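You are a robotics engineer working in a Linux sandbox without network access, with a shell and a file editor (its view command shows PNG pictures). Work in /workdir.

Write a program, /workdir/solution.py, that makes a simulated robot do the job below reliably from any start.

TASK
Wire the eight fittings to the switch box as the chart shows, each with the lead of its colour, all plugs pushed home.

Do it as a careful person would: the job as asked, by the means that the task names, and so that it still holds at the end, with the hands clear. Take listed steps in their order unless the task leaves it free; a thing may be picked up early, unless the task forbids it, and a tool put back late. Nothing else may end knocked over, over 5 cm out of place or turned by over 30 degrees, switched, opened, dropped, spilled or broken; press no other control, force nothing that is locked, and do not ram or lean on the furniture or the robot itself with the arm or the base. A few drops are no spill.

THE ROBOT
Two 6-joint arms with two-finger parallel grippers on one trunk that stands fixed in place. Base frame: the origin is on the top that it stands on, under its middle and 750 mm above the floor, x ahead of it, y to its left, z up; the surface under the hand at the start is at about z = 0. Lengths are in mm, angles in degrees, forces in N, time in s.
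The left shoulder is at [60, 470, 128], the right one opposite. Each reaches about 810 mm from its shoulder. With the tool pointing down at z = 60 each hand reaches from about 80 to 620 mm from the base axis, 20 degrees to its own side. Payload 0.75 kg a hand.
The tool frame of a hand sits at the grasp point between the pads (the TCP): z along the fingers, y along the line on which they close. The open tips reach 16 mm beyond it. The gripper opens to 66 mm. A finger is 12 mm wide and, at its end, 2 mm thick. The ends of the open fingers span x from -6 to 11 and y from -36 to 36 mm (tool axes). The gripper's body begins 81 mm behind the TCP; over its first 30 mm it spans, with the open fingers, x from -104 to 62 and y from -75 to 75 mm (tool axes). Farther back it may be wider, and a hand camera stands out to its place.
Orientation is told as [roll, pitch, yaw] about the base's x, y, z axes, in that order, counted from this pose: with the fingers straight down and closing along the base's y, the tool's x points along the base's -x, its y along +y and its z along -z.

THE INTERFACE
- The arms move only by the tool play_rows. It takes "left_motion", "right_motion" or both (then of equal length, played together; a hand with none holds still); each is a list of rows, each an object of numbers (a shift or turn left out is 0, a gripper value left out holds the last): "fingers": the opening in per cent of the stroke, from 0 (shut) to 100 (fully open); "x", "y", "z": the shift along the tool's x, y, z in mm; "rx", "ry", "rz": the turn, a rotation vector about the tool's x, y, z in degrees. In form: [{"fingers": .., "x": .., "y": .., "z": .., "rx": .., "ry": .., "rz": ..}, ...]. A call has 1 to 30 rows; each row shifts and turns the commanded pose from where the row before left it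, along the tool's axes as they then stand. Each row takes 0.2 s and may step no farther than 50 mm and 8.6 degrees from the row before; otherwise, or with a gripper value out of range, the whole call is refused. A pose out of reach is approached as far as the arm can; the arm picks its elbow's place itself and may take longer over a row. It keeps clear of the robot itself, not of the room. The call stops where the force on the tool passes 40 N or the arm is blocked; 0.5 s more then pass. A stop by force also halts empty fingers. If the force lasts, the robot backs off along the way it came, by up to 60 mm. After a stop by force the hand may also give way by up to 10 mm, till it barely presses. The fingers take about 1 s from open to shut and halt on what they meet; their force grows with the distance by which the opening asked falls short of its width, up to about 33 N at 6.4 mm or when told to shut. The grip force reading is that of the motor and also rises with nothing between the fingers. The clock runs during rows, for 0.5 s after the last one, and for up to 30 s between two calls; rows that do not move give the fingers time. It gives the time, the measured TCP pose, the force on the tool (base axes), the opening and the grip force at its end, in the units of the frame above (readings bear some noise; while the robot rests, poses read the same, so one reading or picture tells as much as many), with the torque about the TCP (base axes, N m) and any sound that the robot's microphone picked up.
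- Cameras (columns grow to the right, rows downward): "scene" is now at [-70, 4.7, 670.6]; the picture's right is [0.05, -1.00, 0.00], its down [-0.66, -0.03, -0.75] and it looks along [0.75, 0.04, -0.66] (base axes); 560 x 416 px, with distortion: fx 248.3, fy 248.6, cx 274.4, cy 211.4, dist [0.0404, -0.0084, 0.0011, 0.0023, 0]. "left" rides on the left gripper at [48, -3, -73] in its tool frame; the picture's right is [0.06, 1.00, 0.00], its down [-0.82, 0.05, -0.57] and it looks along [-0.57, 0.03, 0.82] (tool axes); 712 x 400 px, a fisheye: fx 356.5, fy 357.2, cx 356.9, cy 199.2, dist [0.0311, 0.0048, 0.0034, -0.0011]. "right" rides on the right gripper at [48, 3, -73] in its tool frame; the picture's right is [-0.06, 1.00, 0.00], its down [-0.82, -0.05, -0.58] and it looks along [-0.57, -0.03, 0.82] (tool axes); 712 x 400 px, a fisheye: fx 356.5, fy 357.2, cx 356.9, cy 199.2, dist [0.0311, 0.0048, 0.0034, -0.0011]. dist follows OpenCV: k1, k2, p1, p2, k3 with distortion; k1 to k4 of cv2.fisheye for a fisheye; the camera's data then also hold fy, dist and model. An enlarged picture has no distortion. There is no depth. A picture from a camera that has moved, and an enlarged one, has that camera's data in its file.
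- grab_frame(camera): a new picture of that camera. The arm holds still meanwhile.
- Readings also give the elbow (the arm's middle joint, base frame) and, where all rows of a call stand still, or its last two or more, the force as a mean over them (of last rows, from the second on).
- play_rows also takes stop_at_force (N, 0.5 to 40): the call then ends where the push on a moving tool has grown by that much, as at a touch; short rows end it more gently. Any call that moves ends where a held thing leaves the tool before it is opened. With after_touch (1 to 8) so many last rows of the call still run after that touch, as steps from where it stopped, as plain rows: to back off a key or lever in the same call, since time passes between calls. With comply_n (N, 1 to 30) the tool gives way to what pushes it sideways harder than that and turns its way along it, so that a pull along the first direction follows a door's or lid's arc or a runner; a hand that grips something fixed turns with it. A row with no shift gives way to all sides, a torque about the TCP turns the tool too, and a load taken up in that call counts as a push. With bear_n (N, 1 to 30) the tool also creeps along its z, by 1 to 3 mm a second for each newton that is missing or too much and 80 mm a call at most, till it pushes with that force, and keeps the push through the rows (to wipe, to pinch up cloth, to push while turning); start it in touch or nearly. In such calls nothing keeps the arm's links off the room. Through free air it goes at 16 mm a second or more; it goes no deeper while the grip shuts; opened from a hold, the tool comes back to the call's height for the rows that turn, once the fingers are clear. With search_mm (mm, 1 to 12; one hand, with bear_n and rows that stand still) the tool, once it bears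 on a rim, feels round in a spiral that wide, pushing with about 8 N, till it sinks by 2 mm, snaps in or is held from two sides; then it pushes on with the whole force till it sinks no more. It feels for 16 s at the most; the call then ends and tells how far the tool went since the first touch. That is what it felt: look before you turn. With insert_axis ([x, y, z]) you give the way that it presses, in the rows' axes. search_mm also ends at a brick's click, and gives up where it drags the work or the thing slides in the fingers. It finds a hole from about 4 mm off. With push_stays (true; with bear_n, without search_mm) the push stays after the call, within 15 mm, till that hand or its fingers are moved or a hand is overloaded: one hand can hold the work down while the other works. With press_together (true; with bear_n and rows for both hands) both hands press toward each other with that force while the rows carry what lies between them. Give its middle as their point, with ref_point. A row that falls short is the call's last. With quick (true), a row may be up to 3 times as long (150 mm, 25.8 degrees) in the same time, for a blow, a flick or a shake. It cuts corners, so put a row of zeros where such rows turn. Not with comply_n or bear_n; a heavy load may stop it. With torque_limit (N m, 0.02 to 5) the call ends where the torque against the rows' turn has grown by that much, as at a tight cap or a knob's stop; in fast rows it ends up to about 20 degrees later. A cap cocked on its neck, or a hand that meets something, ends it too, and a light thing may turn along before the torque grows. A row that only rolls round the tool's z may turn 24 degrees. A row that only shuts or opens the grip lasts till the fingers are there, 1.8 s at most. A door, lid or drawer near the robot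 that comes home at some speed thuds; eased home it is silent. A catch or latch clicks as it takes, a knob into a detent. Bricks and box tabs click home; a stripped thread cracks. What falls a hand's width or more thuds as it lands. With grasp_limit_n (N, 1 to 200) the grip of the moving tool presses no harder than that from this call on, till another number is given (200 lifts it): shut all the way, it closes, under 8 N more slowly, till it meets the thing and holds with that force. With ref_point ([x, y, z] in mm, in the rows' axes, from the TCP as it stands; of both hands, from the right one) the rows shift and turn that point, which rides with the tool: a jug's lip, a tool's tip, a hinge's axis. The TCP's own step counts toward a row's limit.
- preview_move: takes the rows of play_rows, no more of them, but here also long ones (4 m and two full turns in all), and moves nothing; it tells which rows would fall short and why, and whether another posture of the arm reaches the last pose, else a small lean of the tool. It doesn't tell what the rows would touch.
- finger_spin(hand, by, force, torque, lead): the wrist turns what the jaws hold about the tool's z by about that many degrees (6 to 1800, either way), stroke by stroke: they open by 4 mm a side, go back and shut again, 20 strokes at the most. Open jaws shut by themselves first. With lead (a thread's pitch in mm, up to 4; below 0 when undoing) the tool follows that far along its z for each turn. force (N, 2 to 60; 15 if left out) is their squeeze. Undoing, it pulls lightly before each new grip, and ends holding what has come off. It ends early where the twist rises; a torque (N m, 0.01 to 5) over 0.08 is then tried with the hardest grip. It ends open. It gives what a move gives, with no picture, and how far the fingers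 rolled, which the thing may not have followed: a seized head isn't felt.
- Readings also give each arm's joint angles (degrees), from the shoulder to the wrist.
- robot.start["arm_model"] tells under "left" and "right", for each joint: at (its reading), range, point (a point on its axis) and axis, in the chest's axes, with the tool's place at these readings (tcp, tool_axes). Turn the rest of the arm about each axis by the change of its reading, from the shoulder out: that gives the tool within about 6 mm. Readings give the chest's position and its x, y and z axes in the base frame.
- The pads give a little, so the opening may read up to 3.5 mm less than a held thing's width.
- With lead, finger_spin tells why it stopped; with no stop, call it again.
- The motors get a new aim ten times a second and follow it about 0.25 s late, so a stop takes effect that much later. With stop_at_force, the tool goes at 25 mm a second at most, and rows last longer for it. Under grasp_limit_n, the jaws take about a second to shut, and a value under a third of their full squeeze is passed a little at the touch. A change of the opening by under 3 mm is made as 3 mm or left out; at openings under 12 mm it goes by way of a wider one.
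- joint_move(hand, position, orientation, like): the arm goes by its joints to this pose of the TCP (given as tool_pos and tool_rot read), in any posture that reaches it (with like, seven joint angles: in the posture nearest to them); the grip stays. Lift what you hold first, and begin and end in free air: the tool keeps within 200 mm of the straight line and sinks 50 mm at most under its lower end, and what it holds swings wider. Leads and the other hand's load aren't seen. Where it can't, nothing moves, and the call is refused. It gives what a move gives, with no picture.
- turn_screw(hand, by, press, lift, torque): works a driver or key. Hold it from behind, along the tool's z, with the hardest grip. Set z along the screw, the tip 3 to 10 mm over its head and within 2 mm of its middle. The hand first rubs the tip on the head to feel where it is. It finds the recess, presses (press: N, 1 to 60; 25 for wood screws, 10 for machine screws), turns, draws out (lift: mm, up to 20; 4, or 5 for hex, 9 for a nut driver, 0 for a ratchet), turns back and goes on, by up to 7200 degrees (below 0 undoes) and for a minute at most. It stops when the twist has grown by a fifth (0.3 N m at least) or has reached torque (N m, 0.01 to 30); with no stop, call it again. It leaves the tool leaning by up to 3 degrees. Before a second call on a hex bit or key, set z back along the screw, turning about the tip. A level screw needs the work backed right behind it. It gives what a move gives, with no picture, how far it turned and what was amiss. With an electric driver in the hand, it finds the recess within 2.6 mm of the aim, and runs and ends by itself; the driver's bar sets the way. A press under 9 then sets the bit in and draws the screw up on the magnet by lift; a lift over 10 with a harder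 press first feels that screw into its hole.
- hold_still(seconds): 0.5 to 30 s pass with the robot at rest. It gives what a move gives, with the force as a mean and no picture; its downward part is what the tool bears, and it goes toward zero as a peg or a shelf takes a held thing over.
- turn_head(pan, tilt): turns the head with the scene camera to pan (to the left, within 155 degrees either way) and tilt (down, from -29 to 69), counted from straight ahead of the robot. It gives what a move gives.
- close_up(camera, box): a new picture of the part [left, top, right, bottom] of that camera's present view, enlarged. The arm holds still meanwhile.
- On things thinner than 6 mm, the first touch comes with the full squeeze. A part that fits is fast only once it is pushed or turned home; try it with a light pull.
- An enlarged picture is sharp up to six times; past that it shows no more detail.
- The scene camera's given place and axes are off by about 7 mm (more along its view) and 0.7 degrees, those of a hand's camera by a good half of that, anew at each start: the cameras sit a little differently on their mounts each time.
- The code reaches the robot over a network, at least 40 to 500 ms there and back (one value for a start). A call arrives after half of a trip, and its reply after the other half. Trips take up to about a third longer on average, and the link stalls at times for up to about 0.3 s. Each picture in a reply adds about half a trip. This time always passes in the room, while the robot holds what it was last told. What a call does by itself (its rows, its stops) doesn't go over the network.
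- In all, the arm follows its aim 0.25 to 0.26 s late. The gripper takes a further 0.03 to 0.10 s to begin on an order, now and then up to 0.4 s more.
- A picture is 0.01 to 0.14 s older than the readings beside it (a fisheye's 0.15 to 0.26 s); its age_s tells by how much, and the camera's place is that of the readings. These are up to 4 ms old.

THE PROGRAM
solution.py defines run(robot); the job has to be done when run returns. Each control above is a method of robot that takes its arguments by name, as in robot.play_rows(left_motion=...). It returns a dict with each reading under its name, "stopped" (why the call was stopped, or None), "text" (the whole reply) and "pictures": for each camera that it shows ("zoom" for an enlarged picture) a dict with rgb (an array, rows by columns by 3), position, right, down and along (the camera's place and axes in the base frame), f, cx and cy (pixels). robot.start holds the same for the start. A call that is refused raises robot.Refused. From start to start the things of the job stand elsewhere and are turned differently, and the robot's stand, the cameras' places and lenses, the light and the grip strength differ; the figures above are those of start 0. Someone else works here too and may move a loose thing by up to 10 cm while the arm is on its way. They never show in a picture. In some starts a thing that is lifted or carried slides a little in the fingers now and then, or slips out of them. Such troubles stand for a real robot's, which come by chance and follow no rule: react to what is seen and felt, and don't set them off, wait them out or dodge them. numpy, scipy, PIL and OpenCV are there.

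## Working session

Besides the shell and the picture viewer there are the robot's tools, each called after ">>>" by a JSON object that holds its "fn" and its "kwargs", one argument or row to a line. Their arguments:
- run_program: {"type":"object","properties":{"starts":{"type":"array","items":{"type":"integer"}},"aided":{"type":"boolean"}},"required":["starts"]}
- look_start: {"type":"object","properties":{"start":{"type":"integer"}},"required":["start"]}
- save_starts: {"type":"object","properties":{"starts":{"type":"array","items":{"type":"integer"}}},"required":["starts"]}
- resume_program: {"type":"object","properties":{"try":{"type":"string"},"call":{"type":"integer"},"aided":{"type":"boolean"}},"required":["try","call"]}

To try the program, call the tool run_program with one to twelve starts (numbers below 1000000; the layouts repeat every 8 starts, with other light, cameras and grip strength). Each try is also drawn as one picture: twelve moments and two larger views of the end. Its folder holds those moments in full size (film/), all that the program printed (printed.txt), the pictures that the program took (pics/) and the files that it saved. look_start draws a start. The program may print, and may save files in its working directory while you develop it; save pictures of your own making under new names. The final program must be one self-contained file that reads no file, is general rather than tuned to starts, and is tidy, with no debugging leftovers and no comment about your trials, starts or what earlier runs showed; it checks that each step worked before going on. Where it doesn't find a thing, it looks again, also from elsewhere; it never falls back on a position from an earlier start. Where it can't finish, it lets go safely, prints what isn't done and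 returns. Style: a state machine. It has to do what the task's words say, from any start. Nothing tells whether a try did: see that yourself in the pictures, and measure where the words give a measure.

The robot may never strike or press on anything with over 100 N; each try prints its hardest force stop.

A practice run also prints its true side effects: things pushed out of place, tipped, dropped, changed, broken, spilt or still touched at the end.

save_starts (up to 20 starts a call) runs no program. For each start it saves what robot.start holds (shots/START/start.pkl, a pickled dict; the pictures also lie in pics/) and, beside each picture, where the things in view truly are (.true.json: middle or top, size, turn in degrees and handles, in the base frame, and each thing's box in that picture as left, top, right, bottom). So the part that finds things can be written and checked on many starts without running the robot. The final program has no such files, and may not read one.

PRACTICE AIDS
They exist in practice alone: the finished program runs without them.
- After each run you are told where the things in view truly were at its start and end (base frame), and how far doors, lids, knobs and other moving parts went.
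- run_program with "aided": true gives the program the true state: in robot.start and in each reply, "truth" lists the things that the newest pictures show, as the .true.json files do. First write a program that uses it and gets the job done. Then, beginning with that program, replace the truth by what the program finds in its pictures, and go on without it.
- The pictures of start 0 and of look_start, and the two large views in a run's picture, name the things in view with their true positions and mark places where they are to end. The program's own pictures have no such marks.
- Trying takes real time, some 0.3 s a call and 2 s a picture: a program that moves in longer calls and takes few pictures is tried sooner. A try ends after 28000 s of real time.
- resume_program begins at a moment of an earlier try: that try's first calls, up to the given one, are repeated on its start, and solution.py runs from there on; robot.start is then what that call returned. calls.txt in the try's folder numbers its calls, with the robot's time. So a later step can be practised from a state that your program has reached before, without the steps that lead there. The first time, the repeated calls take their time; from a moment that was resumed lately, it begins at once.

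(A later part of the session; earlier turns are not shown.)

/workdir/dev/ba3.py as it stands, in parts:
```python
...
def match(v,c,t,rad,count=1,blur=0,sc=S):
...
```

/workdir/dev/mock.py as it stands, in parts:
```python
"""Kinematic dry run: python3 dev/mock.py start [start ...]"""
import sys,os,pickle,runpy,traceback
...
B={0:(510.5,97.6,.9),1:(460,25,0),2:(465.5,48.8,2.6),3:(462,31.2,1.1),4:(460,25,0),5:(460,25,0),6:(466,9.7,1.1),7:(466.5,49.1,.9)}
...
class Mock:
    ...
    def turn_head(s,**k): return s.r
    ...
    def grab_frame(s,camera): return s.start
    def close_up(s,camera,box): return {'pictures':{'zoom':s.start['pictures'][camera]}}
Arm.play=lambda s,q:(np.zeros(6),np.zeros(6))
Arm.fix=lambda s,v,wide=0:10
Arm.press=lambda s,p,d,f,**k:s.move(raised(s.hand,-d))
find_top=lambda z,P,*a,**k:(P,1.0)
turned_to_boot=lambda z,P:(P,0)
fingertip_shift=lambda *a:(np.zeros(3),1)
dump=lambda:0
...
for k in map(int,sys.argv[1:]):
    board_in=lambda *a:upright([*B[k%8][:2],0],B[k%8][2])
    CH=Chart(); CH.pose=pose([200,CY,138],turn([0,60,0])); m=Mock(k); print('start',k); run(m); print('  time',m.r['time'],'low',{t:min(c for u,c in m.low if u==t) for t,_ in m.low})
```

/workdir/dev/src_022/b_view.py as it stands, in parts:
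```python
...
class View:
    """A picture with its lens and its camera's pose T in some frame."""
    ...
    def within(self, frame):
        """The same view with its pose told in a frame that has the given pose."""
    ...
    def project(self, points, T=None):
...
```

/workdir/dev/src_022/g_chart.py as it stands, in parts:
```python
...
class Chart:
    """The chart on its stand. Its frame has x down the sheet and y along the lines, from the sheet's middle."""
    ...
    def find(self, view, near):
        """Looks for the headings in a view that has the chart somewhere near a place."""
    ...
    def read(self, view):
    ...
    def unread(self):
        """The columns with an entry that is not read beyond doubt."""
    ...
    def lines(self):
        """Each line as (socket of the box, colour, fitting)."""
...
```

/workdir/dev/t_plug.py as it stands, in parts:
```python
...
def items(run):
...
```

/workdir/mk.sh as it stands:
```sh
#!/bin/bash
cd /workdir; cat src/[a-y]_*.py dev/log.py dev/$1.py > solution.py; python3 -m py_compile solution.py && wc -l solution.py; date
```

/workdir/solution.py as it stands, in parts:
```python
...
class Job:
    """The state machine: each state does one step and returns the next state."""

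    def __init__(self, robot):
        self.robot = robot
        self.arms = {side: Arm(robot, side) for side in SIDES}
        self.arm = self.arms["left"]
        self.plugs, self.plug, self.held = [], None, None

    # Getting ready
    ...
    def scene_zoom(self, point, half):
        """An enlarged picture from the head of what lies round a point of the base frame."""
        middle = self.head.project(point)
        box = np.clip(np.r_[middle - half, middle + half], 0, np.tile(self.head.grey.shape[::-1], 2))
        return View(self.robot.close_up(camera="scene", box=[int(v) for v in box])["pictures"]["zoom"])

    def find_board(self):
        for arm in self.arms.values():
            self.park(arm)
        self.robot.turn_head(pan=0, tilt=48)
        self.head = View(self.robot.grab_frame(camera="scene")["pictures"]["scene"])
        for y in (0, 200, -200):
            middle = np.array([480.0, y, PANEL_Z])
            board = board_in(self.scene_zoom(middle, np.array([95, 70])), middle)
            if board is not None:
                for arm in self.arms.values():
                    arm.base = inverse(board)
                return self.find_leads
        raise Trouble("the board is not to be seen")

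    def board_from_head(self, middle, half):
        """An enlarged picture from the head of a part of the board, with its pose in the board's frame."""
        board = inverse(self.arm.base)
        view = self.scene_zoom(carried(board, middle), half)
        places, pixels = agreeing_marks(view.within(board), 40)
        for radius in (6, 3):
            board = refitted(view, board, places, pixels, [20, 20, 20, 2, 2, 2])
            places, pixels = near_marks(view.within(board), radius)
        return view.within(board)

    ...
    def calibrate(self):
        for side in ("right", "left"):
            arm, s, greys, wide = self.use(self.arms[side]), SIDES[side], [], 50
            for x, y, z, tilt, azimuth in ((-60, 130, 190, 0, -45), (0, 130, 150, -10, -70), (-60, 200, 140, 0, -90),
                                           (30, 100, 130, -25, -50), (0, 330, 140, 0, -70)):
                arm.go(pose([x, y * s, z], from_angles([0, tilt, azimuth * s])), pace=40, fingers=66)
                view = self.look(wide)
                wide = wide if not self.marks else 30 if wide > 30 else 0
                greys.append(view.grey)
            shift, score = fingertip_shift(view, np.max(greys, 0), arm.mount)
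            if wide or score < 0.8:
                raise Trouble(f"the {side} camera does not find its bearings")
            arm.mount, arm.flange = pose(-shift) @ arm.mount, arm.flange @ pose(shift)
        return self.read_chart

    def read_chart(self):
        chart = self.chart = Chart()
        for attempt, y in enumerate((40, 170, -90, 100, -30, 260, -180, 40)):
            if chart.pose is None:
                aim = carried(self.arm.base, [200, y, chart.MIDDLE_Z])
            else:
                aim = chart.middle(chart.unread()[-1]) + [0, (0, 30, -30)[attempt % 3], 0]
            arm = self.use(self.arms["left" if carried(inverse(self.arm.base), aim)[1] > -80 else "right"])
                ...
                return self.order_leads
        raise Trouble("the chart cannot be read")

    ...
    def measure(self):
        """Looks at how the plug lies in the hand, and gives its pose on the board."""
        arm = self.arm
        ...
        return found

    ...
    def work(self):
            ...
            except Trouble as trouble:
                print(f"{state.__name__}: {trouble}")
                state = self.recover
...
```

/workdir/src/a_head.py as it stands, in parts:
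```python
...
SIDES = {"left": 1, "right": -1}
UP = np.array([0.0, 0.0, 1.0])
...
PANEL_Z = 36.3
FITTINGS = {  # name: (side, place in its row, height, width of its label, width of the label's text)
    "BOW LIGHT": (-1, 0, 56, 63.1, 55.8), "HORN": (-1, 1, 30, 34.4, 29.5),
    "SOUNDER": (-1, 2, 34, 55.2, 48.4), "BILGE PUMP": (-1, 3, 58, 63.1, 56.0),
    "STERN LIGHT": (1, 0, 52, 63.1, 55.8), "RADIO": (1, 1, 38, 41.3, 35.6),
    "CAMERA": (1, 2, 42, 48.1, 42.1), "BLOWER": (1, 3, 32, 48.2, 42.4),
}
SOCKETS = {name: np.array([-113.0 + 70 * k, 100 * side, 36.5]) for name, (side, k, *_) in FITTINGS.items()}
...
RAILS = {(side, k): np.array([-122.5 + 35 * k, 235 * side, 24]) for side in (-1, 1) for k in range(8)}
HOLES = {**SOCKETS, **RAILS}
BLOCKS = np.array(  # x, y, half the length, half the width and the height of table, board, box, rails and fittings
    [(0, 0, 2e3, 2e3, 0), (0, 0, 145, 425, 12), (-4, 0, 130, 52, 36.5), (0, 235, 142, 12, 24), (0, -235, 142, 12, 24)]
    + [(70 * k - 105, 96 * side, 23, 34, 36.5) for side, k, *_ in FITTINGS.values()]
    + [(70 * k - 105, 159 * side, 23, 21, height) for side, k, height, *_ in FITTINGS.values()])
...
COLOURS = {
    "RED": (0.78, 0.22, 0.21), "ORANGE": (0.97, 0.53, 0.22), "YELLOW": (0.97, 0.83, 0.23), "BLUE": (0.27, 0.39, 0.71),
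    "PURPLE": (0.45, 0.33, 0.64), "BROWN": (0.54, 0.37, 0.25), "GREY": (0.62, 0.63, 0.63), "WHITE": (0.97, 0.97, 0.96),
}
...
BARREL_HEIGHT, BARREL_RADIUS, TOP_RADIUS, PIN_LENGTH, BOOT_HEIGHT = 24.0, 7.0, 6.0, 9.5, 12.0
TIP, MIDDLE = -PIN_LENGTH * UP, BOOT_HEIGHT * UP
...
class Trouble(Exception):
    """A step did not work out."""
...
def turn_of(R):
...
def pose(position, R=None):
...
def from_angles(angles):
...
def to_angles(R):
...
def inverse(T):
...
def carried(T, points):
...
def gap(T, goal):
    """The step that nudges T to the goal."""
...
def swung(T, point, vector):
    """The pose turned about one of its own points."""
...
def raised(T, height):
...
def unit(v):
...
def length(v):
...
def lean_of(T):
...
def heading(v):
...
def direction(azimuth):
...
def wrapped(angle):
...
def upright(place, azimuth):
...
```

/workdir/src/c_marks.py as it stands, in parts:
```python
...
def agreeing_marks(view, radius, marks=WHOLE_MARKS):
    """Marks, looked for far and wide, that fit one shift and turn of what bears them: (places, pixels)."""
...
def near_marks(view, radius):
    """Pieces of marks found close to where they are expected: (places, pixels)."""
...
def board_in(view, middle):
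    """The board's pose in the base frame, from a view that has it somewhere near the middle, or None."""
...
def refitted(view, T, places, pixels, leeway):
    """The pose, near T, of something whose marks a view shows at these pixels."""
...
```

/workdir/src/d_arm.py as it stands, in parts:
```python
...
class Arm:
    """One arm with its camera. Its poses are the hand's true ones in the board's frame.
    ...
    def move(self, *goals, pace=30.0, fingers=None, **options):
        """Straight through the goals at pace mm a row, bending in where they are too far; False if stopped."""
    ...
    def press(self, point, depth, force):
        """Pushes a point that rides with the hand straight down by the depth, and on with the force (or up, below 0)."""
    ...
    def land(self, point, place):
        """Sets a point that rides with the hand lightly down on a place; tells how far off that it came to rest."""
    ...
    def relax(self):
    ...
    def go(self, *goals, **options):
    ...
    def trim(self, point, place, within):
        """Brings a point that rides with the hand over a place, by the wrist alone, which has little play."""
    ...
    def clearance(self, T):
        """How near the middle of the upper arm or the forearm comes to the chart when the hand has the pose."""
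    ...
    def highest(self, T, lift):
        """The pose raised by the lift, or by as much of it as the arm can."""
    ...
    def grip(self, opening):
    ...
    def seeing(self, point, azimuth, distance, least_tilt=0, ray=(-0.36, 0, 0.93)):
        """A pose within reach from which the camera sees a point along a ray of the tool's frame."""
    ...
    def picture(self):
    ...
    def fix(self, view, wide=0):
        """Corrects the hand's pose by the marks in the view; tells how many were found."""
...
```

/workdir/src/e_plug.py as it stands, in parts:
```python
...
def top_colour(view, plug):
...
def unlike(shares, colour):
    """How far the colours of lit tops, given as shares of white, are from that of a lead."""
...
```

View /workdir/tmp/m.png

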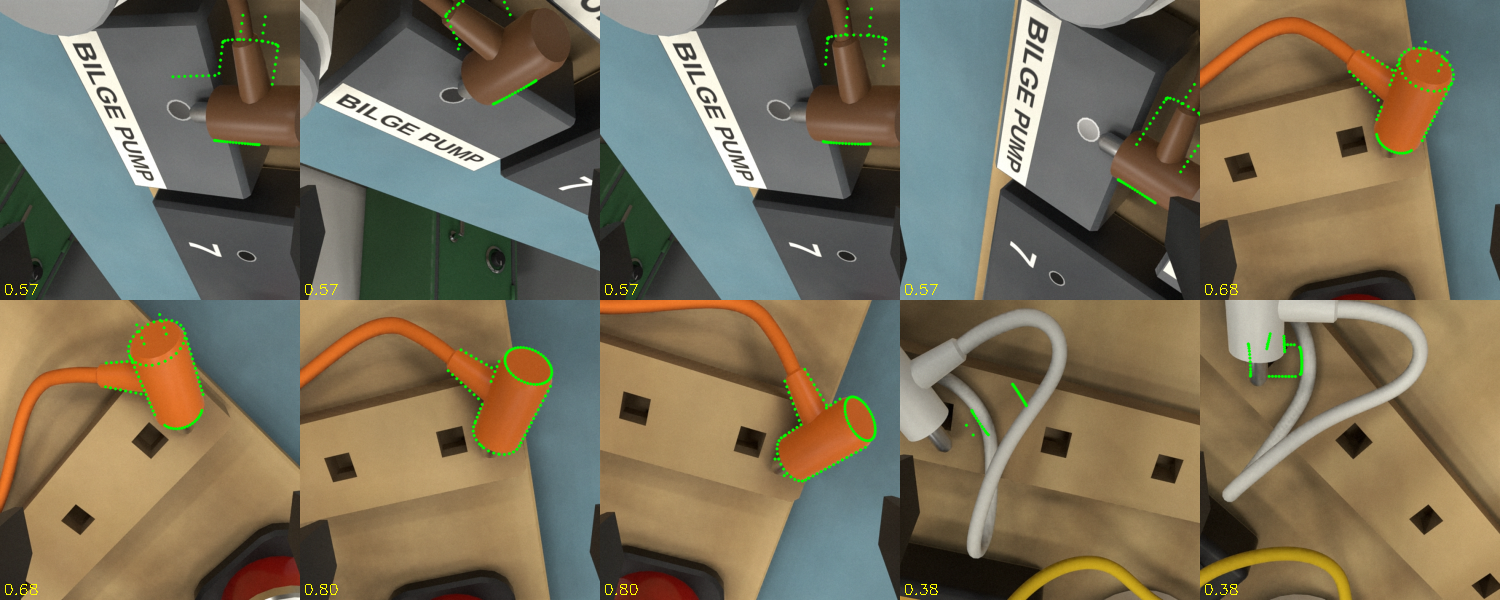

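```bash
cd /workdir; cat > src/h_plan.py <<'E'


# ---------------------------------------------------------------- planning

PINCH = np.array([3.0, 0.0, 7.5])  # the point of the tool that is put on the barrel's axis
OPENING, HOLDING = 28, 14
GAPS = np.array([-148.0, -78, -8, 62, 132])  # between the fittings of a row
BODY = np.array([(x, y, -81) for x in (-104, -50, 0, 62) for y in range(-75, 76, 30)])


def finger_edges(z):
    """From where to where a finger reaches along the tool's x, and how thick it is."""
    return -1 - 0.17 * (16 - z), 9.4 + 0.35 * (16 - z), 2 + 0.41 * (16 - z)


def hand_points(opening):
    z = np.array([16.0, 10, 3, -6, -18, -35, -60])
    low, high, thickness = finger_edges(z)
    return np.vstack([BODY, *(np.c_[x, side * (opening / 2 + out * thickness), z] for x in (low, high) for side in (-1, 1) for out in (0, 1))])


def hold(tilt, skew):
    """The hand's pose in the frame of the plug that it holds: by its middle, or higher where the boot is in the way."""
    R = from_angles([0, -tilt, 180 + skew])
    for height in np.arange(15, 26):
        x, y, z = carried(inverse(pose(height * UP - R @ PINCH, R)), [MIDDLE + [d, 0, 0] for d in range(8, 21, 3)]).T
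        low, high, _ = finger_edges(z)
        if not np.any((np.abs(y) > 4.5) & (x > low - 4.5) & (x < high + 4.5) & (z < 20.5) & (abs(wrapped(2 * skew)) > 60)):
            break
    return pose(height * UP - R @ PINCH, R)


def unsteadiness(grasp):
    """What it costs to push a plug home with this hold."""
    tilt, height = lean_of(-grasp), carried(grasp, PINCH)[2]
    if tilt > 52 or height > 20.5:
        return np.inf
    return (tilt / 20) ** 2 + 4 * grasp[0, 1] ** 2 + (grasp[1, 1] > 0) + max(0, height - 17) ** 2 / 2


UPRIGHT_HOLDS = [hold(tilt, skew) for tilt in range(0, 46, 5) for skew in (*range(-30, 31, 10), *range(150, 211, 10))]
ALL_HOLDS = [hold(tilt, skew) for tilt in range(-90, 91, 10) for skew in range(0, 360, 15)]


def cable_azimuth(socket, other):
    """The way that a cable is to leave a socket for the other one, so as to keep off the rest, and the leeway in that."""
    here, there = SOCKETS[socket], SOCKETS[other]
    side, away = np.sign(here[1]), np.sign(here[0] - there[0])
    taut = length(here - there) > 190
    if socket in FITTINGS:
        return heading([0.45 * away * (not taut), side]), 25
    passage = GAPS[np.argmin(np.abs(GAPS - here[0] + 10 * away))]
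    return heading([passage + (24 if taut else 8) * away - here[0], 74 * side]), 7


def urgency(lead):
    """Leads from the middle of a rail go first, as that leaves the others room to swing; then the nearer ones."""
    x = sum(RAILS[plug.place][0] for plug in lead)
    return -lead[0].place[0], abs(x) > 140, x


class Planner:
    """Chooses how an arm holds a plug and how it sets it down, among the other plugs."""

    def __init__(self, arm, others):
        self.arm = arm
        tops = [carried(other, BARREL_HEIGHT * UP) for other in others]
        self.blocks = np.vstack([BLOCKS, *((x, y, 6, 6, z) for x, y, z in tops)])
        self.points = {opening: hand_points(opening) for opening in (OPENING, HOLDING)}

    def room(self, T, opening):
        """How near the hand comes to anything that stands on the table."""
        points = carried(T, self.points[opening])[:, None]
        beyond = np.dstack([np.abs(points[..., :2] - self.blocks[:, :2]) - self.blocks[:, 2:4], points[..., 2] - self.blocks[:, 4]])
        return np.min(length(np.maximum(beyond, 0)) + np.minimum(beyond.max(2), 0))

    def awkwardness(self, T, lift, opening):
        """What it costs to work with the hand at a pose and up to lift mm above it."""
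        spare = self.arm.spare(raised(T, lift))
        twist = abs(wrapped(heading(T[:3, 1]) - 90 - heading(T[:3, 3] - self.arm.shoulder)))
        if spare < 4 or twist > 150 or (room := self.room(T, opening)) < 0:
            return np.inf
        near = max(0, 60 - self.arm.clearance(T)) ** 2 / 80 + max(0, 3.5 - room) ** 2 / 2
        return max(0, 25 - spare) ** 2 / 100 + max(0, twist - 110) ** 2 / 400 + near

    def seating(self, grasp, socket, other, bound=np.inf):
        """The cost and the plug's pose for pushing it into a socket with this hold."""
        (azimuth, leeway), steady, best = cable_azimuth(socket, other), unsteadiness(grasp), (np.inf, None)
        for off in sorted(range(-4 * leeway, 4 * leeway + 1, leeway // 2), key=abs):
            if steady + (off / leeway) ** 2 < min(best[0], bound):
                end = upright(SOCKETS[socket], azimuth + off)
                cost = steady + (off / leeway) ** 2 + self.awkwardness(end @ grasp, 30, HOLDING)
                best = min(best, (cost, end), key=lambda plan: plan[0])
        return best

    def standing(self, grasp, holes, partner, bound=np.inf):
        """The cost, the hole and the plug's pose, leaning if need be, for setting its pin in a rail with this hold."""
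        options, best = [], (np.inf, None, None)
        for hole, shyness in holes.items():
            apart, side = partner - RAILS[hole], hole[0]
            racked = abs(apart[1]) < 40
            azimuth = heading([0, side] if racked else [np.sign(apart[0]), 0.25 * side])
            strain = (length(apart) - (35 if racked else 205)) / 40
            options += [(shyness + strain ** 2 + (off / 35) ** 2 + (lean / 12) ** 2, hole, azimuth + off, lean)
                        for off in range(-120, 121, 20) for lean in range(-40, 41, 10)]
        for cost, hole, azimuth, lean in sorted(options):
            if cost >= min(best[0], bound):
                break
            end = upright(RAILS[hole] + 2 * UP, azimuth)
            entry = swung(end, TIP, lean * unit((end @ grasp)[:3, 1] * [1, 1, 0]))
            cost += sum(self.awkwardness(T, 25, HOLDING) for T in (raised(entry, 4) @ grasp, pivoted(entry @ grasp, grasp, end))) / 2
            best = min(best, (cost, hole, entry), key=lambda plan: plan[0])
        return best

    def taking(self, plug, holds, sequel):
        """The cost and the hold that suit a plug's pose best, together with the sequel(hold, bound)."""
        best = (np.inf, None)
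        for grasp in holds:
            cost = self.awkwardness(plug @ grasp, 45, OPENING)
            if cost < best[0]:
                best = min(best, (cost + sequel(grasp, best[0] - cost), grasp), key=lambda plan: plan[0])
        return best


def pivoted(hand, grasp, plug):
    """The hand, shifted but not turned, once the plug that it pinches has swung to this pose."""
    return pose(carried(plug @ grasp, PINCH) - hand[:3, :3] @ PINCH, hand[:3, :3])
E
cat > src/j_job.py <<'E'


# ---------------------------------------------------------------- the job

HOME_WITHIN = 1.2
DETOUR = 25  # the cost of setting a plug down in a rail to take it anew
RELAY = 5  # the cost of passing a plug from arm to arm by way of its fitting's socket
PATIENCE = 10  # troubles with one plug


class Plug:
    """One end of a lead. Its place is a key of HOLES, or None while it is not known to stand in one."""

    def __init__(self, colour, place, goal):
        self.colour, self.place, self.goal = colour, place, goal
        self.pose = upright(HOLES[place], 90 * place[0])
        self.partner, self.troubles, self.tried = None, 0, []

    def __str__(self):
        return f"the {self.colour.lower()} plug for {self.goal}"

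    @property
    def home(self):
        return self.place == self.goal and self.pose[2, 3] < SOCKETS[self.goal][2] + HOME_WITHIN


class Job:
    """The state machine: each state does one step and returns the next state."""

    def __init__(self, robot):
        self.robot = robot
        self.arms = {side: Arm(robot, side) for side in SIDES}
        self.arm = self.arms["left"]
        self.plugs, self.plug, self.held = [], None, None
        self.unchecked, self.restarts = [], 0

    # Getting ready

    def park(self, arm):
        start = inverse(arm.base) @ arm.hand
        above = arm.highest(arm.hand, max(0, 330 - start[2, 3]))
        arm.go(above, arm.base @ pose([300, 400 * SIDES[arm.side], 330], from_angles([0, 0, 0])), pace=45)

    def use(self, arm):
        if arm is not self.arm:
            self.park(self.arm)
        self.arm = arm
        return arm

    def scene_zoom(self, point, half):
        """An enlarged picture from the head of what lies round a point of the base frame."""
        middle = self.head.project(point)
        box = np.clip(np.r_[middle - half, middle + half], 0, np.tile(self.head.grey.shape[::-1], 2))
        return View(self.robot.close_up(camera="scene", box=[int(v) for v in box])["pictures"]["zoom"])

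    def find_board(self):
        for arm in self.arms.values():
            self.park(arm)
        self.robot.turn_head(pan=0, tilt=48)
        self.head = View(self.robot.grab_frame(camera="scene")["pictures"]["scene"])
        for y in (0, 200, -200):
            middle = np.array([480.0, y, PANEL_Z])
            board = board_in(self.scene_zoom(middle, np.array([95, 70])), middle)
            if board is not None:
                for arm in self.arms.values():
                    arm.base = inverse(board)
                return self.find_leads
        raise Trouble("the board is not to be seen")

    def board_from_head(self, middle, half):
        """An enlarged picture from the head of a part of the board, with its pose in the board's frame."""
        board = inverse(self.arm.base)
        view = self.scene_zoom(carried(board, middle), half)
        places, pixels = agreeing_marks(view.within(board), 40)
        for radius in (6, 3):
            board = refitted(view, board, places, pixels, [20, 20, 20, 2, 2, 2])
            places, pixels = near_marks(view.within(board), radius)
        return view.within(board)

    def find_leads(self):
        view = self.board_from_head(PANEL_Z * UP, np.array([100, 60]))
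        self.racked = {hole: top_colour(view, pose(place)) / white_in(view) for hole, place in RAILS.items()}
        return self.calibrate

    def look(self, wide=0):
        view = self.arm.picture()
        self.marks = self.arm.fix(view, wide)
        return view

    def calibrate(self):
        for side in ("right", "left"):
            arm, s, views, wide = self.use(self.arms[side]), SIDES[side], [], 50
            for x, y, z, tilt, azimuth in ((-60, 130, 190, 0, -45), (0, 130, 150, -10, -70), (-60, 200, 140, 0, -90),
                                           (30, 100, 130, -25, -50), (0, 330, 140, 0, -70)):
                arm.go(pose([x, y * s, z], from_angles([0, tilt, azimuth * s])), pace=40, fingers=66)
                views.append(self.look(wide))
                wide = wide if not self.marks else 30 if wide > 30 else 0
            shift, score = fingertip_shift(views[0], np.max([view.grey for view in views], 0), arm.mount)
            if wide or score < 0.8:
                raise Trouble(f"the {side} camera does not find its bearings")
            arm.mount, arm.flange = pose(-shift) @ arm.mount, arm.flange @ pose(shift)
            arm.white = white_in(views[1])
        return self.read_chart

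    def read_chart(self):
        chart = Chart()
        for attempt, y in enumerate((40, 170, -90, 100, -30, 260, -180, 40)):
            if chart.pose is None:
                aim = carried(self.arm.base, [200, y, chart.MIDDLE_Z])
            else:
                aim = chart.middle(chart.unread()[-1]) + [0, (0, 30, -30)[attempt % 3], 0]
            arm = self.use(self.arms["left" if carried(inverse(self.arm.base), aim)[1] > -80 else "right"])
            arm.go(arm.seeing(aim, -162 * SIDES[arm.side], 350, 15, arm.mount[:3, 2]), pace=45)
            view = self.look()
            if chart.pose is None:
                chart.find(view, aim)
            if chart.pose is not None:
                chart.read(view)
            if not chart.unread():
                self.arms["left"].chart = self.arms["right"].chart = chart
                arm.go(pose([0, 200 * SIDES[arm.side], 200], from_angles([0, 0, -80 * SIDES[arm.side]])), pace=45)
                return self.order_leads
        raise Trouble("the chart cannot be read")

    def order_leads(self):
        places = list(self.racked)
        colours = [colour for colour in COLOURS for _ in range(2)]
        misfits = np.array([unlike(list(self.racked.values()), colour) for colour in colours])
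        holes = [places[k] for k in linear_sum_assignment(misfits)[1]]
        leads = []
        for number, colour, fitting in self.arm.chart.lines():
            first, second = sorted(holes[colours.index(colour):][:2], key=lambda hole: length(RAILS[hole] - SOCKETS[fitting]))
            lead = Plug(colour, first, fitting), Plug(colour, second, number)
            lead[0].partner, lead[1].partner = lead[::-1]
            leads.append(lead)
        self.plugs = [plug for lead in sorted(leads, key=urgency) for plug in lead]
        return self.choose

    # Deciding

    def choose(self):
        waiting = [plug for plug in self.plugs if not plug.home and plug.troubles < PATIENCE]
        if waiting:
            self.plug = waiting[0]
            return self.plan
        return self.inspect if self.unchecked else self.finish

    def planner(self, arm, plug):
        return Planner(arm, [other.pose for other in self.plugs if other is not plug])

    def free_rails(self):
        """The rails' holes that the plug may be put in, each with a cost for how often that was tried."""
        taken = [plug.place for plug in self.plugs if plug is not self.plug]
        return {hole: 4 * self.plug.tried.count(hole) for hole in RAILS if hole not in taken}

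    def straight_way(self, arm, plug, socket, other):
        """The cost and the hold for taking a plug to a socket in one go."""
        planner = self.planner(arm, plug)
        holds = UPRIGHT_HOLDS if plug.place else ALL_HOLDS
        return planner.taking(plug.pose, holds, lambda grasp, bound: planner.seating(grasp, socket, other, bound)[0])

    def best_way(self, arm):
        """The cost and the hold for taking the plug to its socket, or else to a rail."""
        plug, planner, holes = self.plug, self.planner(arm, self.plug), self.free_rails()
        way = self.straight_way(arm, plug, plug.goal, plug.partner.goal)
        if way[0] < DETOUR:
            return way
        cost, grasp = planner.taking(plug.pose, ALL_HOLDS, lambda grasp, bound: carried(grasp, PINCH)[2] - 15
                                     + planner.standing(grasp, holes, plug.partner.pose[:3, 3], min(bound, 60))[0])
        return min(way, (cost + DETOUR, grasp), key=lambda way: way[0])

    def plan(self):
        """Picks the arm. Where neither does well, the lead's ends swap, and the one in the fitting moves on to the box."""
        plug, partner, arms = self.plug, self.plug.partner, self.arms.values()
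        cost, arm = min(((self.best_way(arm)[0] + 3 * (arm is not self.arm), arm) for arm in arms), key=lambda way: way[0])
        if cost > RELAY and partner.home and partner.goal in FITTINGS and plug.place != plug.goal and not partner.tried[2:]:
            swapped = sum(min(self.straight_way(arm, a, b.goal, a.goal)[0] for arm in arms) for a, b in ((plug, partner), (partner, plug)))
            if swapped + RELAY < cost:
                plug.goal, partner.goal = partner.goal, plug.goal
                self.plug = partner
                return self.plan
        self.use(arm)
        return self.locate

    # Looking for a plug

    def close_view(self, point, azimuth, half=90):
        self.arm.go(self.arm.seeing(point, azimuth * SIDES[self.arm.side], 150), pace=40, fingers=50)
        return self.arm.zoom(self.look(), point, half)

    def stands(self, plug):
        """Whether a plug stands in its hole; looks from more sides while its pose is in doubt."""
        zooms = []
        for azimuth in (-80, -25, -125):
            zooms.append(self.close_view(HOLES[plug.place] + 16 * UP, azimuth))
            found, score = standing_plug(zooms, plug.colour, HOLES[plug.place])
            if score > (0.62 if len(zooms) > 1 else 0.8) and (len(zooms) > 1 or lean_of(found) < 8):
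                plug.pose = found
                return True
        return False

    def lies_near(self, plug, middle):
        """Whether a loose plug is found near a place."""
        zooms = []
        for azimuth in (-80, -20, -130):
            zooms.append(self.close_view(middle, azimuth, 120))
            if len(zooms) > 1:
                found, score = loose_plug(zooms, plug.colour, middle)
                if score > 0.72 and length(carried(found, MIDDLE) - carried(plug.partner.pose, MIDDLE)) > 10:
                    plug.pose = found
                    return True
        return False

    def locate(self):
        plug = self.plug
        if plug.place and self.stands(plug):
            return self.choose if plug.home else self.grasp
        plug.place = None
        return self.grasp if self.lies_near(plug, carried(plug.pose, MIDDLE)) else self.search

    def search(self):
        self.plug.troubles += 4
        raise Trouble(f"{self.plug} is not to be found")

    # Moving a plug

    def measure(self):
        """Looks at how the plug lies in the hand, and gives its pose on the board."""
        arm, plug, best = self.arm, self.plug, (None, 0)
        view = self.look()
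        expected = arm.hand @ self.held
        for half, swing in ((75, 24), (110, 60)):
            if best[1] < 0.74 and arm.width > 9:
                zoom = arm.zoom(view, carried(expected, 9 * UP), half)
                best = max(best, held_plug(zoom, plug.colour, expected, arm.hand, swing), key=lambda fit: fit[1])
        if best[1] < 0.5:
            raise Trouble(f"{plug} is not seen in the hand")
        plug.pose, self.held = best[0], inverse(arm.hand) @ best[0]
        return plug.pose

    def grasp(self):
        arm, plug = self.arm, self.plug
        grasp = self.best_way(arm)[1]
        if grasp is None:
            raise Trouble(f"{plug} cannot be taken as it lies")
        hand = plug.pose @ grasp
        pinched = carried(hand, PINCH)
        arm.go(raised(hand, 45), raised(hand, 24), fingers=OPENING)
        arm.trim(PINCH, pinched, 1.5)
        arm.go(hand, pace=8)
        arm.trim(PINCH, pinched, 1.2)
        if not 10.5 < arm.grip(0) < 15:
            raise Trouble(f"the fingers did not close on {plug}")
        self.held, self.misses = inverse(arm.hand) @ plug.pose, 0
        return self.lift

    def lift(self):
        """Draws the plug out of its hole."""
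        arm, plug = self.arm, self.plug
        start = arm.hand[2, 3]
        if plug.place in SOCKETS:
            for force in (8, 14, 20, 26):
                if arm.hand[2, 3] < start + 7:
                    arm.press(carried(self.held, TIP), -8, -force)
            arm.relax()
        arm.go(arm.highest(arm.hand, max(0, start + 16 - arm.hand[2, 3])), pace=5)
        self.measure()
        if plug.place and plug.pose[2, 3] < HOLES[plug.place][2] + 7:
            raise Trouble(f"{plug} does not come out")
        plug.place = None
        return self.carry

    def carry(self):
        """Takes the plug over its socket or, where the hold does not do for that, over a rail."""
        arm, plug, planner, grasp = self.arm, self.plug, self.planner(self.arm, self.plug), inverse(self.held)
        (cost, self.end), self.hole = planner.seating(grasp, plug.goal, plug.partner.goal), plug.goal
        if cost + 8 * self.misses > DETOUR:
            other = planner.standing(grasp, self.free_rails(), plug.partner.pose[:3, 3])
            if other[0] + DETOUR < cost + 8 * self.misses:
                _, self.hole, self.end = other
        if self.end is None:
            raise Trouble(f"{plug} cannot be set down as it is held")
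        if length((plug.pose - self.end)[:2, 3]) > 15 or length(gap(plug.pose, self.end)[3:]) > 20:
            height = 105 if plug.partner.place in SOCKETS else 80
            over = arm.highest(self.end @ grasp, height - self.end[2, 3])
            arm.go(arm.highest(arm.hand, height - plug.pose[2, 3]), over, pace=20)
            self.measure()
            if length(gap(inverse(grasp), self.held)[3:]) > 8:
                return self.carry
        return self.enter if self.hole in SOCKETS else self.stand

    def hover(self):
        """Brings the pin's tip just over the hole and gives the tip's place in the hand."""
        for _ in range(3):
            self.arm.go(raised(self.end @ inverse(self.held), HOLES[self.hole][2] + 6 - carried(self.end, TIP)[2]), pace=8)
            if length(gap(self.measure(), self.end)[3:5]) < 2.5:
                break
        return carried(self.held, TIP)

    def push(self, depth, force):
        tip = carried(self.held, TIP)
        self.arm.press(tip, max(0, carried(self.arm.hand, tip)[2] - HOLES[self.hole][2] + depth), force)

    def enter(self):
        """Sets the pin on the socket and pushes lightly, to see whether it goes in straight."""
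        plug, socket = self.plug, SOCKETS[self.hole]
        aim = socket + (self.misses > 1) * 1.2 * direction(135 * len(plug.tried))
        plug.tried.append(self.hole)
        for _ in range(4):
            if length(self.arm.land(self.hover(), aim)[:2]) < 1.3:
                break
        self.push(4.5, 9)
        found = self.measure()
        if carried(found, TIP)[2] > socket[2] - 2.4 or lean_of(found) > 4.5:
            self.misses += 1
            return self.lift
        plug.place = self.hole
        return self.seat

    def seat(self):
        arm, plug = self.arm, self.plug
        for force in (16, 20, 24):
            self.push(PIN_LENGTH, force)
            if "snap" in arm.reply["text"]:
                break
        arm.relax()
        self.measure()
        if plug.home:
            return self.release
        self.misses += 2
        plug.troubles += 1
        return self.lift

    def stand(self):
        """Sets the pin in a rail's hole and rights the plug there, which swings it in the fingers."""
        arm, plug, hole = self.arm, self.plug, RAILS[self.hole]
        plug.tried.append(self.hole)
        arm.land(self.hover(), hole)
        hand, grasp, lean = arm.hand, inverse(self.held), np.cross(self.end[:3, 2], UP)
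        steps = [swung(self.end, TIP, share * lean_of(self.end) * unit(lean)) for share in np.linspace(0, 1, 6)]
        depths = np.linspace(4, PIN_LENGTH, 6)
        arm.go(*(pivoted(hand, grasp, pose(hole - depth * UP - carried(step, TIP)) @ step) for step, depth in zip(steps, depths)), pace=3)
        self.held = inverse(arm.hand) @ pose(hole, steps[-1][:3, :3])
        found = self.measure()
        if length(found[:3, 3] - hole) > 5 or lean_of(found) > 18:
            plug.troubles += 1
            return self.lift
        plug.place = self.hole
        return self.release

    def release(self):
        arm, plug = self.arm, self.plug
        arm.grip(OPENING - 2)
        self.held = None
        arm.go(arm.highest(arm.hand, 45), pace=10)
        self.unchecked = list(self.plugs)
        if plug.home:
            found, score = standing_plug([arm.zoom(self.look(), carried(plug.pose, MIDDLE), 80)], plug.colour, SOCKETS[plug.goal])
            if score < 0.62 or found[2, 3] > SOCKETS[plug.goal][2] + HOME_WITHIN:
                return self.locate
        return self.choose

    # Ending

    def inspect(self):
        """Looks at a plug once more, after all have been moved."""
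        plug = self.plug = min(self.unchecked, key=lambda plug: length(plug.pose[:3, 3] - self.arm.hand[:3, 3])
                               + 1e3 * (plug.pose[1, 3] * SIDES[self.arm.side] < 0))
        self.unchecked.remove(plug)
        if plug.home:
            self.use(self.arms["left" if plug.pose[1, 3] > 0 else "right"])
            if not self.stands(plug):
                plug.place = None
        return self.choose

    def recover(self):
        """Lets go and backs off; what was being done is taken up anew."""
        arm, plug = self.arm, self.plug
        if plug is None:
            self.restarts += 1
            return self.find_board if self.restarts < 3 else self.finish
        plug.troubles += 1
        if self.held is not None:
            plug.pose, self.held = arm.hand @ self.held, None
            plug.pose[2, 3] = min(plug.pose[2, 3], 40)
        arm.relax()
        arm.grip(OPENING)
        arm.move(arm.highest(arm.hand, 50), pace=10)
        return self.choose

    def finish(self):
        self.park(self.arm)
        for plug in self.plugs:
            if not plug.home:
                print(f"not done: {plug} is not home")

    def work(self):
        state = self.find_board
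        while state:
            try:
                state = state()
            except Trouble as trouble:
                print(f"{state.__name__}: {trouble}")
                state = self.recover
E
cat > dev/log.py <<'E'


import pickle, time, functools
np.set_printoptions(precision=1,suppress=True,linewidth=200)
LOG=[]; OUT=open('log.txt','w'); NOW={'state':'','job':None}
def say(*a): print(*a,file=OUT); OUT.flush()
def _wrap(owner,name,after):
    f=owner[name] if isinstance(owner,dict) else getattr(owner,name)
    @functools.wraps(f)
    def g(*a,**k):
        r=f(*a,**k)
        try: after(r,*a,**k)
        except Exception as e: say('LOGERR',name,repr(e))
        return r
    owner.__setitem__(name,g) if isinstance(owner,dict) else setattr(owner,name,g)
def sm(v): return v if v is None or isinstance(v,dict) else {**v.__dict__,'rgb':cv2.imencode('.png',v.rgb.astype(np.uint8),[cv2.IMWRITE_PNG_COMPRESSION,1])[1],'grey':0}
def _pic(v,a):
    for e in LOG[-14:]: e[3],e[4]=sm(e[3]),sm(e[4])
    LOG.append([NOW['state'],a.hand,a.mount,v,None,None]); NOW['h']=a.hand
def _fix(n,a,v,wide=0): LOG[-1][1]=a.hand; say('    [%d] marks'%(len(LOG)-1),n,'corr',gap(NOW['h'],a.hand))
def _zoom(z,a,*r):
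    if LOG[-1][4] is not None: LOG.append(list(LOG[-1]))
    LOG[-1][4]=z
def _fit(kind):
    def f(r,z,c,P,*a):
        T=r[0]; zs=z if isinstance(z,list) else [z]
        for e in LOG[-len(zs):]: e[5]=T
        sh=top_colour(zs[-1],T)/zs[-1].white; u={k:float(unlike(sh,k)) for k in COLOURS}
        say('    [%d] plug %.2f'%(len(LOG)-1,r[1]),T[:3,3],np.degrees(T[:2,2]),kind,'lean %.0f boot %.0f'%(lean_of(T),heading(T[:3,0])),*(('off',(inverse(P)@T)[:3,3],turn_of((inverse(P)@T)[:3,:3]),'hold',carried(inverse(T)@a[0],PINCH),'%.0f'%lean_of(-inverse(T)@a[0])) if kind=='held' else ('col %.2f %s'%(u[c],'' if min(u,key=u.get)==c else min(u,key=u.get)),)))
    return f
def _send(r,a,rows,**k):
    x=[l[:110] for l in r['text'].split('\n') if l and not l.startswith(('left','right','chest','head','time','stops so'))]
    if x or r['stopped']: say('    !!',r['time'],r['stopped'],x)
def _st(tag): return lambda r,a,*x,**k: say('   ',tag,'t',a.reply['time'],a.hand[:3,3],to_angles(a.hand[:3,:3]),'F',a.reply[a.side+'_wrist_force'],'w',a.width,'' if r is None else '%.1f'%r,*(('cmd %.0f'%x[2],'tip',carried(a.hand,x[0])) if tag=='press' else ()))
def _way(r,j,arm):
    if r[1] is None: say('    way',arm.side,'none')
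    else: say('    way',arm.side,'%.1f'%r[0],to_angles(r[1][:3,:3]),'h %.0f'%carried(r[1],PINCH)[2])
_wrap(Arm,'picture',_pic); _wrap(Arm,'fix',_fix); _wrap(Arm,'zoom',_zoom); _wrap(Arm,'send',_send)
for _n in ('grip','press','trim'): _wrap(Arm,_n,_st(_n))
def _sink(r,a,p,h): say('    sink %.1f'%h,carried(a.hand,p),'F',a.reply[a.side+'_wrist_force'])
def _land(r,a,p,pl): say('    land',r)
def _carry(r,j): say('    end',j.hole,'boot %.0f lean %.0f'%(heading(j.end[:3,0]),lean_of(j.end)),'want %.0f'%cable_azimuth(j.plug.goal,j.plug.partner.goal)[0],'spare %.0f'%j.arm.spare(j.end@inverse(j.held)))
_wrap(Arm,'sink',_sink); _wrap(Arm,'land',_land); _wrap(Job,'best_way',_way); _wrap(Job,'carry',_carry)
for _n in ('held','standing','loose'): _wrap(globals(),_n+'_plug',_fit(_n))
def _state(name):
    f=getattr(Job,name)
    @functools.wraps(f)
    def g(self):
        NOW['state']=name; p=self.plug
        if name not in('choose',): say(name,'t',max(a.reply['time'] for a in self.arms.values()),*((p.colour,p.place,'->',p.goal,self.arm.side) if p and name in('locate','search') else ()))
        try: return f(self)
        except Trouble as e: say('  TROUBLE',e); raise
    setattr(Job,name,g)
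def dump():
    pickle.dump([(t,h,m,sm(v),sm(z),T) for t,h,m,v,z,T in LOG],open('log.pkl','wb'))
def overview(self):
    a=self.arm; s=1 if self.plug.pose[1,3]>0 else -1; a.move(a.highest(a.hand,40),a.seeing(np.array([0,150*s,30]),-90*SIDES[a.side],270,0,(-0.42,0,0.9)),pace=45,fingers=66); NOW['state']='overview'; self.look()
def guarded(f):
    import traceback
    try: f()
    except Exception as e: say(traceback.format_exc()); print('CRASH',repr(e)[:200],traceback.extract_tb(e.__traceback__)[-1].lineno)
    finally: dump()
STATES='find_board find_leads calibrate read_chart order_leads choose plan locate search grasp lift carry enter seat stand release inspect recover finish'.split()
E
cat > dev/x6.py <<'E'

_rel=Job.release
def release(self):
    r=_rel(self)
    if self.plug.partner.home and self.plug.home: overview(self)
    return r
Job.release=release
_rec=Job.recover
def recover(self):
    r=_rec(self)
    if self.plug and self.held is None: overview(self)
    return r
Job.recover=recover
for _n in STATES: _state(_n)
def run(robot): guarded(Job(robot).work)
E
python3 - <<'E'
p='dev/mock.py'; s=open(p).read()
s=s.replace('''find_top=lambda z,P,*a,**k:(P,1.0)
turned_to_boot=lambda z,P:(P,0)
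''','''_init=Job.__init__
def init(s,r): _init(s,r); NOW['job']=s
Job.__init__=init
held_plug=lambda z,c,P,*a,**k:(P,1.0)
def standing_plug(zs,c,place):
    p=NOW['job'].plug; h=heading(p.pose[:3,0])
    if p.place in RAILS and p.partner.place in SOCKETS: h=heading([np.sign(p.partner.pose[0,3]-place[0]),.27*p.place[0]])
    return upright(place,h),1.0
loose_plug=lambda zs,c,m:(NOW['job'].plug.pose,1.0)
white_in=lambda v:np.full(3,200.)
for _n in ('held','standing','loose'): _wrap(globals(),_n+'_plug',_fit(_n))
''').replace("Arm.press=lambda s,p,d,f,**k:s.move(raised(s.hand,-d))","Arm.press=lambda s,p,d,f,**k:s.move(raised(s.hand,-d))\n_wrap(Arm,'press',_st('press'))")
s=s.replace("board_in=lambda *a:upright([*B[k%8][:2],0],B[k%8][2])","BB=eval(os.environ['B']) if 'B' in os.environ else B[k%8]; board_in=lambda *a:upright([*BB[:2],0],BB[2])")
open(p,'w').write(s)
E
cat > dev/brief.py <<'E'
import sys,re
for d in sys.argv[1:]:
    print('==',d); line=''; last=''; st=''; ways={}; insp=[]
    for l in open(d+'/log.txt'):
        l=l.rstrip()
        if re.match('[a-z_]+ t ',l): st=l.split()[0]; tm=l.split()[2]
        if l.startswith(('locate','search')):
            if line: print(line)
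            line=re.sub(r' t | ->',' ',l).replace('locate ','').replace('left','L').replace('right','R')
        elif ' plug ' in l and '[' in l and line:
            m=re.search(r'\[(\d+)\] plug (\S+) \[(.*?)\] .* lean (\S+) boot (\S+)',l); p=[float(x) for x in m[3].split()]; col=re.search(r'col (\S+) ?(\S*)',l)
            odd=' COL%s%s'%(col[1],col[2]) if col and col[2] else ''
            if st in('locate','search'): line+=' #%s %s z%.0f l%s b%s'%(m[1],m[2],p[2],m[4],m[5])+odd
            elif st=='inspect': insp.append('%.1f'%p[2]+('(#%s %s)'%(m[1],m[2]) if float(m[2])<.8 else '')+odd)
            else:
                o=re.search(r'off \[(.*?)\] \[(.*?)\]',l)
                if st in('seat','release','stand') or (st=='enter' and prev=='press'): line+=' z%.1f'%p[2]+('/l%s'%m[4] if int(m[4])>2 else '')
                if float(m[2])<.72: line+=' (#%s %s %s)'%(m[1],st,m[2])
                if o and st!='stand':
                    a,r=[max(abs(float(x)) for x in g.split()) for g in o.groups()]
                    if a>3.5 or r>7: line+=' (#%s %s moved %.0fmm %.0fdeg)'%(m[1],st,a,r)
            prev='plug'
        elif ' way ' in l and st=='grasp': m=re.search(r'way \S+ (\S+) \[(.*)\]',l); line+=' c%s t%s'%(m[1],m[2].split()[1].rstrip('.')) if m else ' noway'
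        elif '    end ' in l: m=re.search(r'end (.*) boot (\S+) lean (\S+) want (\S+)',l); line+=' e%s'%m[2]+('/%s'%m[4] if abs(int(m[2])-int(m[4]))>5 else '')+(' RAIL%s l%s'%(m[1],m[3]) if '(' in m[1] else '')
        elif ' land ' in l: v=[float(x) for x in re.search(r'\[(.*)\]',l)[1].split()]; line+=' k%.1f'%(v[0]**2+v[1]**2)**.5
        elif 'press t' in l: line+=' P%.0f'%float(re.search(r'F \[(.*?)\]',l)[1].split(',')[2]); prev='press'
        elif '!!' in l: line+=' *' if l.endswith("['heard: snap']") else ' '+l.strip()[:110]
        elif 'TROUBLE' in l or 'LOGERR' in l or 'Error' in l: line+=l
    print(line); print('inspect',*insp,'end',tm)
E
./mk.sh x6; time python3 dev/mock.py 4; python3 dev/brief.py tmp;  time python3 dev/mock.py 0; python3 dev/brief.py tmp
```

```text
1574 solution.py
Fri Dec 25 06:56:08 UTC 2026
start 4
  time 603.4 low {'find_board': 24}
== tmp
 * * * * * * * * * * * * * * * * * *
51.2 WHITE (1, 2)  STERN LIGHT L * #13 1.00 z24 l0 b90 COL0.55BROWN c0.4 t-10 * * * * * e110 * * * k1.1 * P0 z41.5 * P0 * z36.5 * * z36.5
79.2 WHITE (1, 3)  6 L * #20 1.00 z24 l0 b165 COL0.55BROWN c5.1 t-35 * * * * * e111 * * * k0.9 * P0 z41.5 * P0 * z36.5 * * z36.5 *
113.6 YELLOW (1, 5)  BLOWER L * #28 1.00 z24 l0 b90 COL0.68BROWN c2.1 t-20 * * * * * e86/66 * * * k0.8 * P0 z41.5 * P0 * z36.5 * * z36.5
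141.6 YELLOW (1, 4)  4 L * #35 1.00 z24 l0 b15 COL0.69BROWN c5.4 t-35 * * * * * e78 * * * k0.9 * P0 z41.5 * P0 * z36.5 * * z36.5 *
176.2 BLUE (1, 1)  CAMERA L * #43 1.00 z24 l0 b90 COL0.99BROWN c1.3 t-20 * * * * * e74/66 * * * k0.9 * P0 z41.5 * P0 * z36.5 * * z36.5
204.8 BLUE (1, 0)  2 L * #50 1.00 z24 l0 b15 COL0.98BROWN c4.5 t-35 * * * * * e86 * * * k1.0 * P0 z41.5 * P0 * z36.5 * * z36.5 *
239.4 RED (1, 6)  RADIO L * #58 1.00 z24 l0 b90 COL0.70BROWN c1.0 t-20 * * * * * e110 * * * k1.0 * P0 z41.5 * P0 * z36.5 * * z36.5
268.2 RED (1, 7)  8 L * #65 1.00 z24 l0 b165 COL0.71BROWN c5.1 t-40 * * * * * e104 * * * k0.8 * P0 z41.5 * P0 * z36.5 * * z36.5 * *
307.6 BROWN (-1, 3)  BILGE PUMP R * #73 1.00 z24 l0 b-90 c3.2 t-30 * * * * * e-82/-66 * * * k0.8 * P-0 z41.5 * P-0 * z36.5 * * z36.5
338.4 BROWN (-1, 2)  3 R * #80 1.00 z24 l0 b-15 c0.9 t-15 * * * * * e-80 * * * k0.8 * P-0 z41.5 * P-0 * z36.5 * * z36.5 *
372.8 GREY (-1, 4)  BOW LIGHT R * #88 1.00 z24 l0 b-90 COL0.36BROWN c0.0 t0 * * * * * e-94 * * * k1.0 * P-0 z41.5 * P-0 * z36.5 * * z36.5
401.0 GREY (-1, 5)  7 R * #95 1.00 z24 l0 b-165 COL0.35BROWN c3.8 t-35 * * * * * e-94 * * * k0.8 * P-0 z41.5 * P-0 * z36.5 * * z36.5 *
436.2 ORANGE (-1, 1)  HORN R * #103 1.00 z24 l0 b-90 COL0.61BROWN c0.0 t0 * * * * * e-118 * * * k0.9 * P-0 z41.5 * P-0 * z36.5 * * z36.5
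464.2 ORANGE (-1, 0)  5 R * #110 1.00 z24 l0 b-15 COL0.61BROWN c1.7 t-25 * * * * * e-113 * * * k0.8 * P-0 z41.5 * P-0 * z36.5 * * z36.5 *
499.4 PURPLE (-1, 6)  SOUNDER R * #118 1.00 z24 l0 b-90 COL0.71BROWN c0.7 t-10 * * * * * e-70 * * * k0.8 * P-0 z41.5 * P-0 * z36.5 * * z36.5
527.4 PURPLE (-1, 7)  1 R * #125 1.00 z24 l0 b-165 COL0.70BROWN c0.3 t-10 * * * * * e-88 * * * k0.9 * P-0 z41.5 * P-0 * z36.5 * * z36.5 * * * * * * * * * * * * * * * * * * *
inspect 36.5 COL0.70BROWN 36.5 COL0.61BROWN 36.5 COL0.36BROWN 36.5 COL0.71BROWN 36.5 36.5 COL0.61BROWN 36.5 COL0.35BROWN 36.5 36.5 COL0.69BROWN 36.5 COL0.57BROWN 36.5 COL0.99BROWN 36.5 COL0.70BROWN 36.5 COL0.55BROWN 36.5 COL0.99BROWN 36.5 COL0.67BROWN 36.5 COL0.67BROWN end 599.0
start 0
  time 647.0 low {'grasp': 36, 'lift': 36, 'carry': 38}
== tmp
 * * * * * * * * * * * * * * * * * *
50.4 WHITE (1, 2)  STERN LIGHT L * #13 1.00 z24 l0 b90 COL0.73BROWN c0.0 t0 * * * * * e110 * * * k1.1 * P0 z41.5 * P0 * z36.5 * * z36.5
78.2 WHITE (1, 3)  6 L * #20 1.00 z24 l0 b165 COL0.73BROWN c1.3 t-20 * * * * * e111 * * * k0.8 * P0 z41.5 * P0 * z36.5 * * z36.5 *
112.2 YELLOW (1, 5)  BLOWER L * #28 1.00 z24 l0 b90 COL0.75BROWN c2.5 t-25 * * * * * e86/66 * * * k0.8 * P0 z41.5 * P0 * z36.5 * * z36.5
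140.4 YELLOW (1, 4)  4 L * #35 1.00 z24 l0 b15 COL0.71BROWN c2.4 t-20 * * * * * e78 * * * k0.9 * P0 z41.5 * P0 * z36.5 * * z36.5 *
174.4 BLUE (1, 1)  CAMERA L * #43 1.00 z24 l0 b90 COL0.97BROWN c0.1 t-5 * * * * * e62 * * * k0.9 * P0 z41.5 * P0 * z36.5 * * z36.5
202.6 BLUE (1, 0)  2 L * #50 1.00 z24 l0 b15 COL1.02BROWN c1.8 t-20 * * * * * e86 * * * k0.9 * P0 z41.5 * P0 * z36.5 * * z36.5 *
236.8 RED (1, 6)  RADIO L * #58 1.00 z24 l0 b90 COL0.67BROWN c0.1 t0 * * * * * e110 * * * k1.0 * P0 z41.5 * P0 * z36.5 * * z36.5
265.4 RED (1, 7)  8 L * #65 1.00 z24 l0 b165 COL0.67BROWN c2.2 t-25 * * * * * e107 * * * k0.8 * P0 z41.5 * P0 * z36.5 * * z36.5 * *
304.6 BROWN (-1, 3)  BILGE PUMP R * #73 1.00 z24 l0 b-90 c13.2 t-45 * * * * * e-130/-66 * * * k0.7 * P0 z41.5 * P0 * z36.5 * * z36.5
335.8 BROWN (-1, 2)  3 R * #80 1.00 z24 l0 b-15 c4.7 t-40 * * * * * e-80 * * * k0.7 * P0 z41.5 * P0 * z36.5 * * z36.5 *
371.0 GREY (-1, 4)  BOW LIGHT R * #88 1.00 z24 l0 b-90 COL0.54BROWN c0.3 t-10 * * * * * e-94 * * * k0.8 * P0 z41.5 * P0 * z36.5 * * z36.5 *
403.6 GREY BOW LIGHT  7 L * #95 1.00 z36 l0 b-94 COL0.52BROWN c13.4 t-45 * * * * P0 * * * e-91 * * * k0.8 * P0 z41.5 * P0 * z36.5 * * z36.5 *
441.4 GREY (-1, 5)  BOW LIGHT R * #102 1.00 z24 l0 b-15 COL0.53BROWN c5.2 t-15 * * * * * e-58/-90 * * * k0.8 * P0 z41.5 * P0 * z36.5 * * z36.5 *
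479.6 ORANGE (-1, 1)  HORN R * #110 1.00 z24 l0 b-90 COL0.94BROWN c1.0 t-20 * * * * * e-118 * * * k0.8 * P0 z41.5 * P0 * z36.5 * * z36.5
507.8 ORANGE (-1, 0)  5 R * #117 1.00 z24 l0 b-15 COL0.91BROWN c6.2 t-45 * * * * * e-113 * * * k0.7 * P0 z41.5 * P0 * z36.5 * * z36.5 *
543.4 PURPLE (-1, 6)  SOUNDER R * #125 1.00 z24 l0 b-90 COL0.59BROWN c4.5 t-35 * * * * * e-82/-66 * * * k0.8 * P0 z41.5 * P0 * z36.5 * * z36.5
572.0 PURPLE (-1, 7)  1 R * #132 1.00 z24 l0 b-165 COL0.61BROWN c2.9 t-30 * * * * * e-91 * * * k0.8 * P0 z41.5 * P0 * z36.5 * * z36.5 * * * * * * * * * * * * * * * * * * *
inspect 36.5 COL0.77BROWN 36.5 COL0.54BROWN 36.5 COL0.60BROWN 36.5 36.5 COL0.62BROWN 36.5 COL0.59BROWN 36.5 36.5 COL0.45BROWN 36.5 COL0.74BROWN 36.5 COL0.71BROWN 36.5 COL1.01BROWN 36.5 COL0.74BROWN 36.5 COL0.65BROWN 36.5 COL0.99BROWN 36.5 COL0.71BROWN 36.5 COL0.65BROWN end 642.8
real	0m12.973s
user	0m13.039s
sys	0m0.076s

real	0m13.750s
user	0m13.839s
sys	0m0.056s
```

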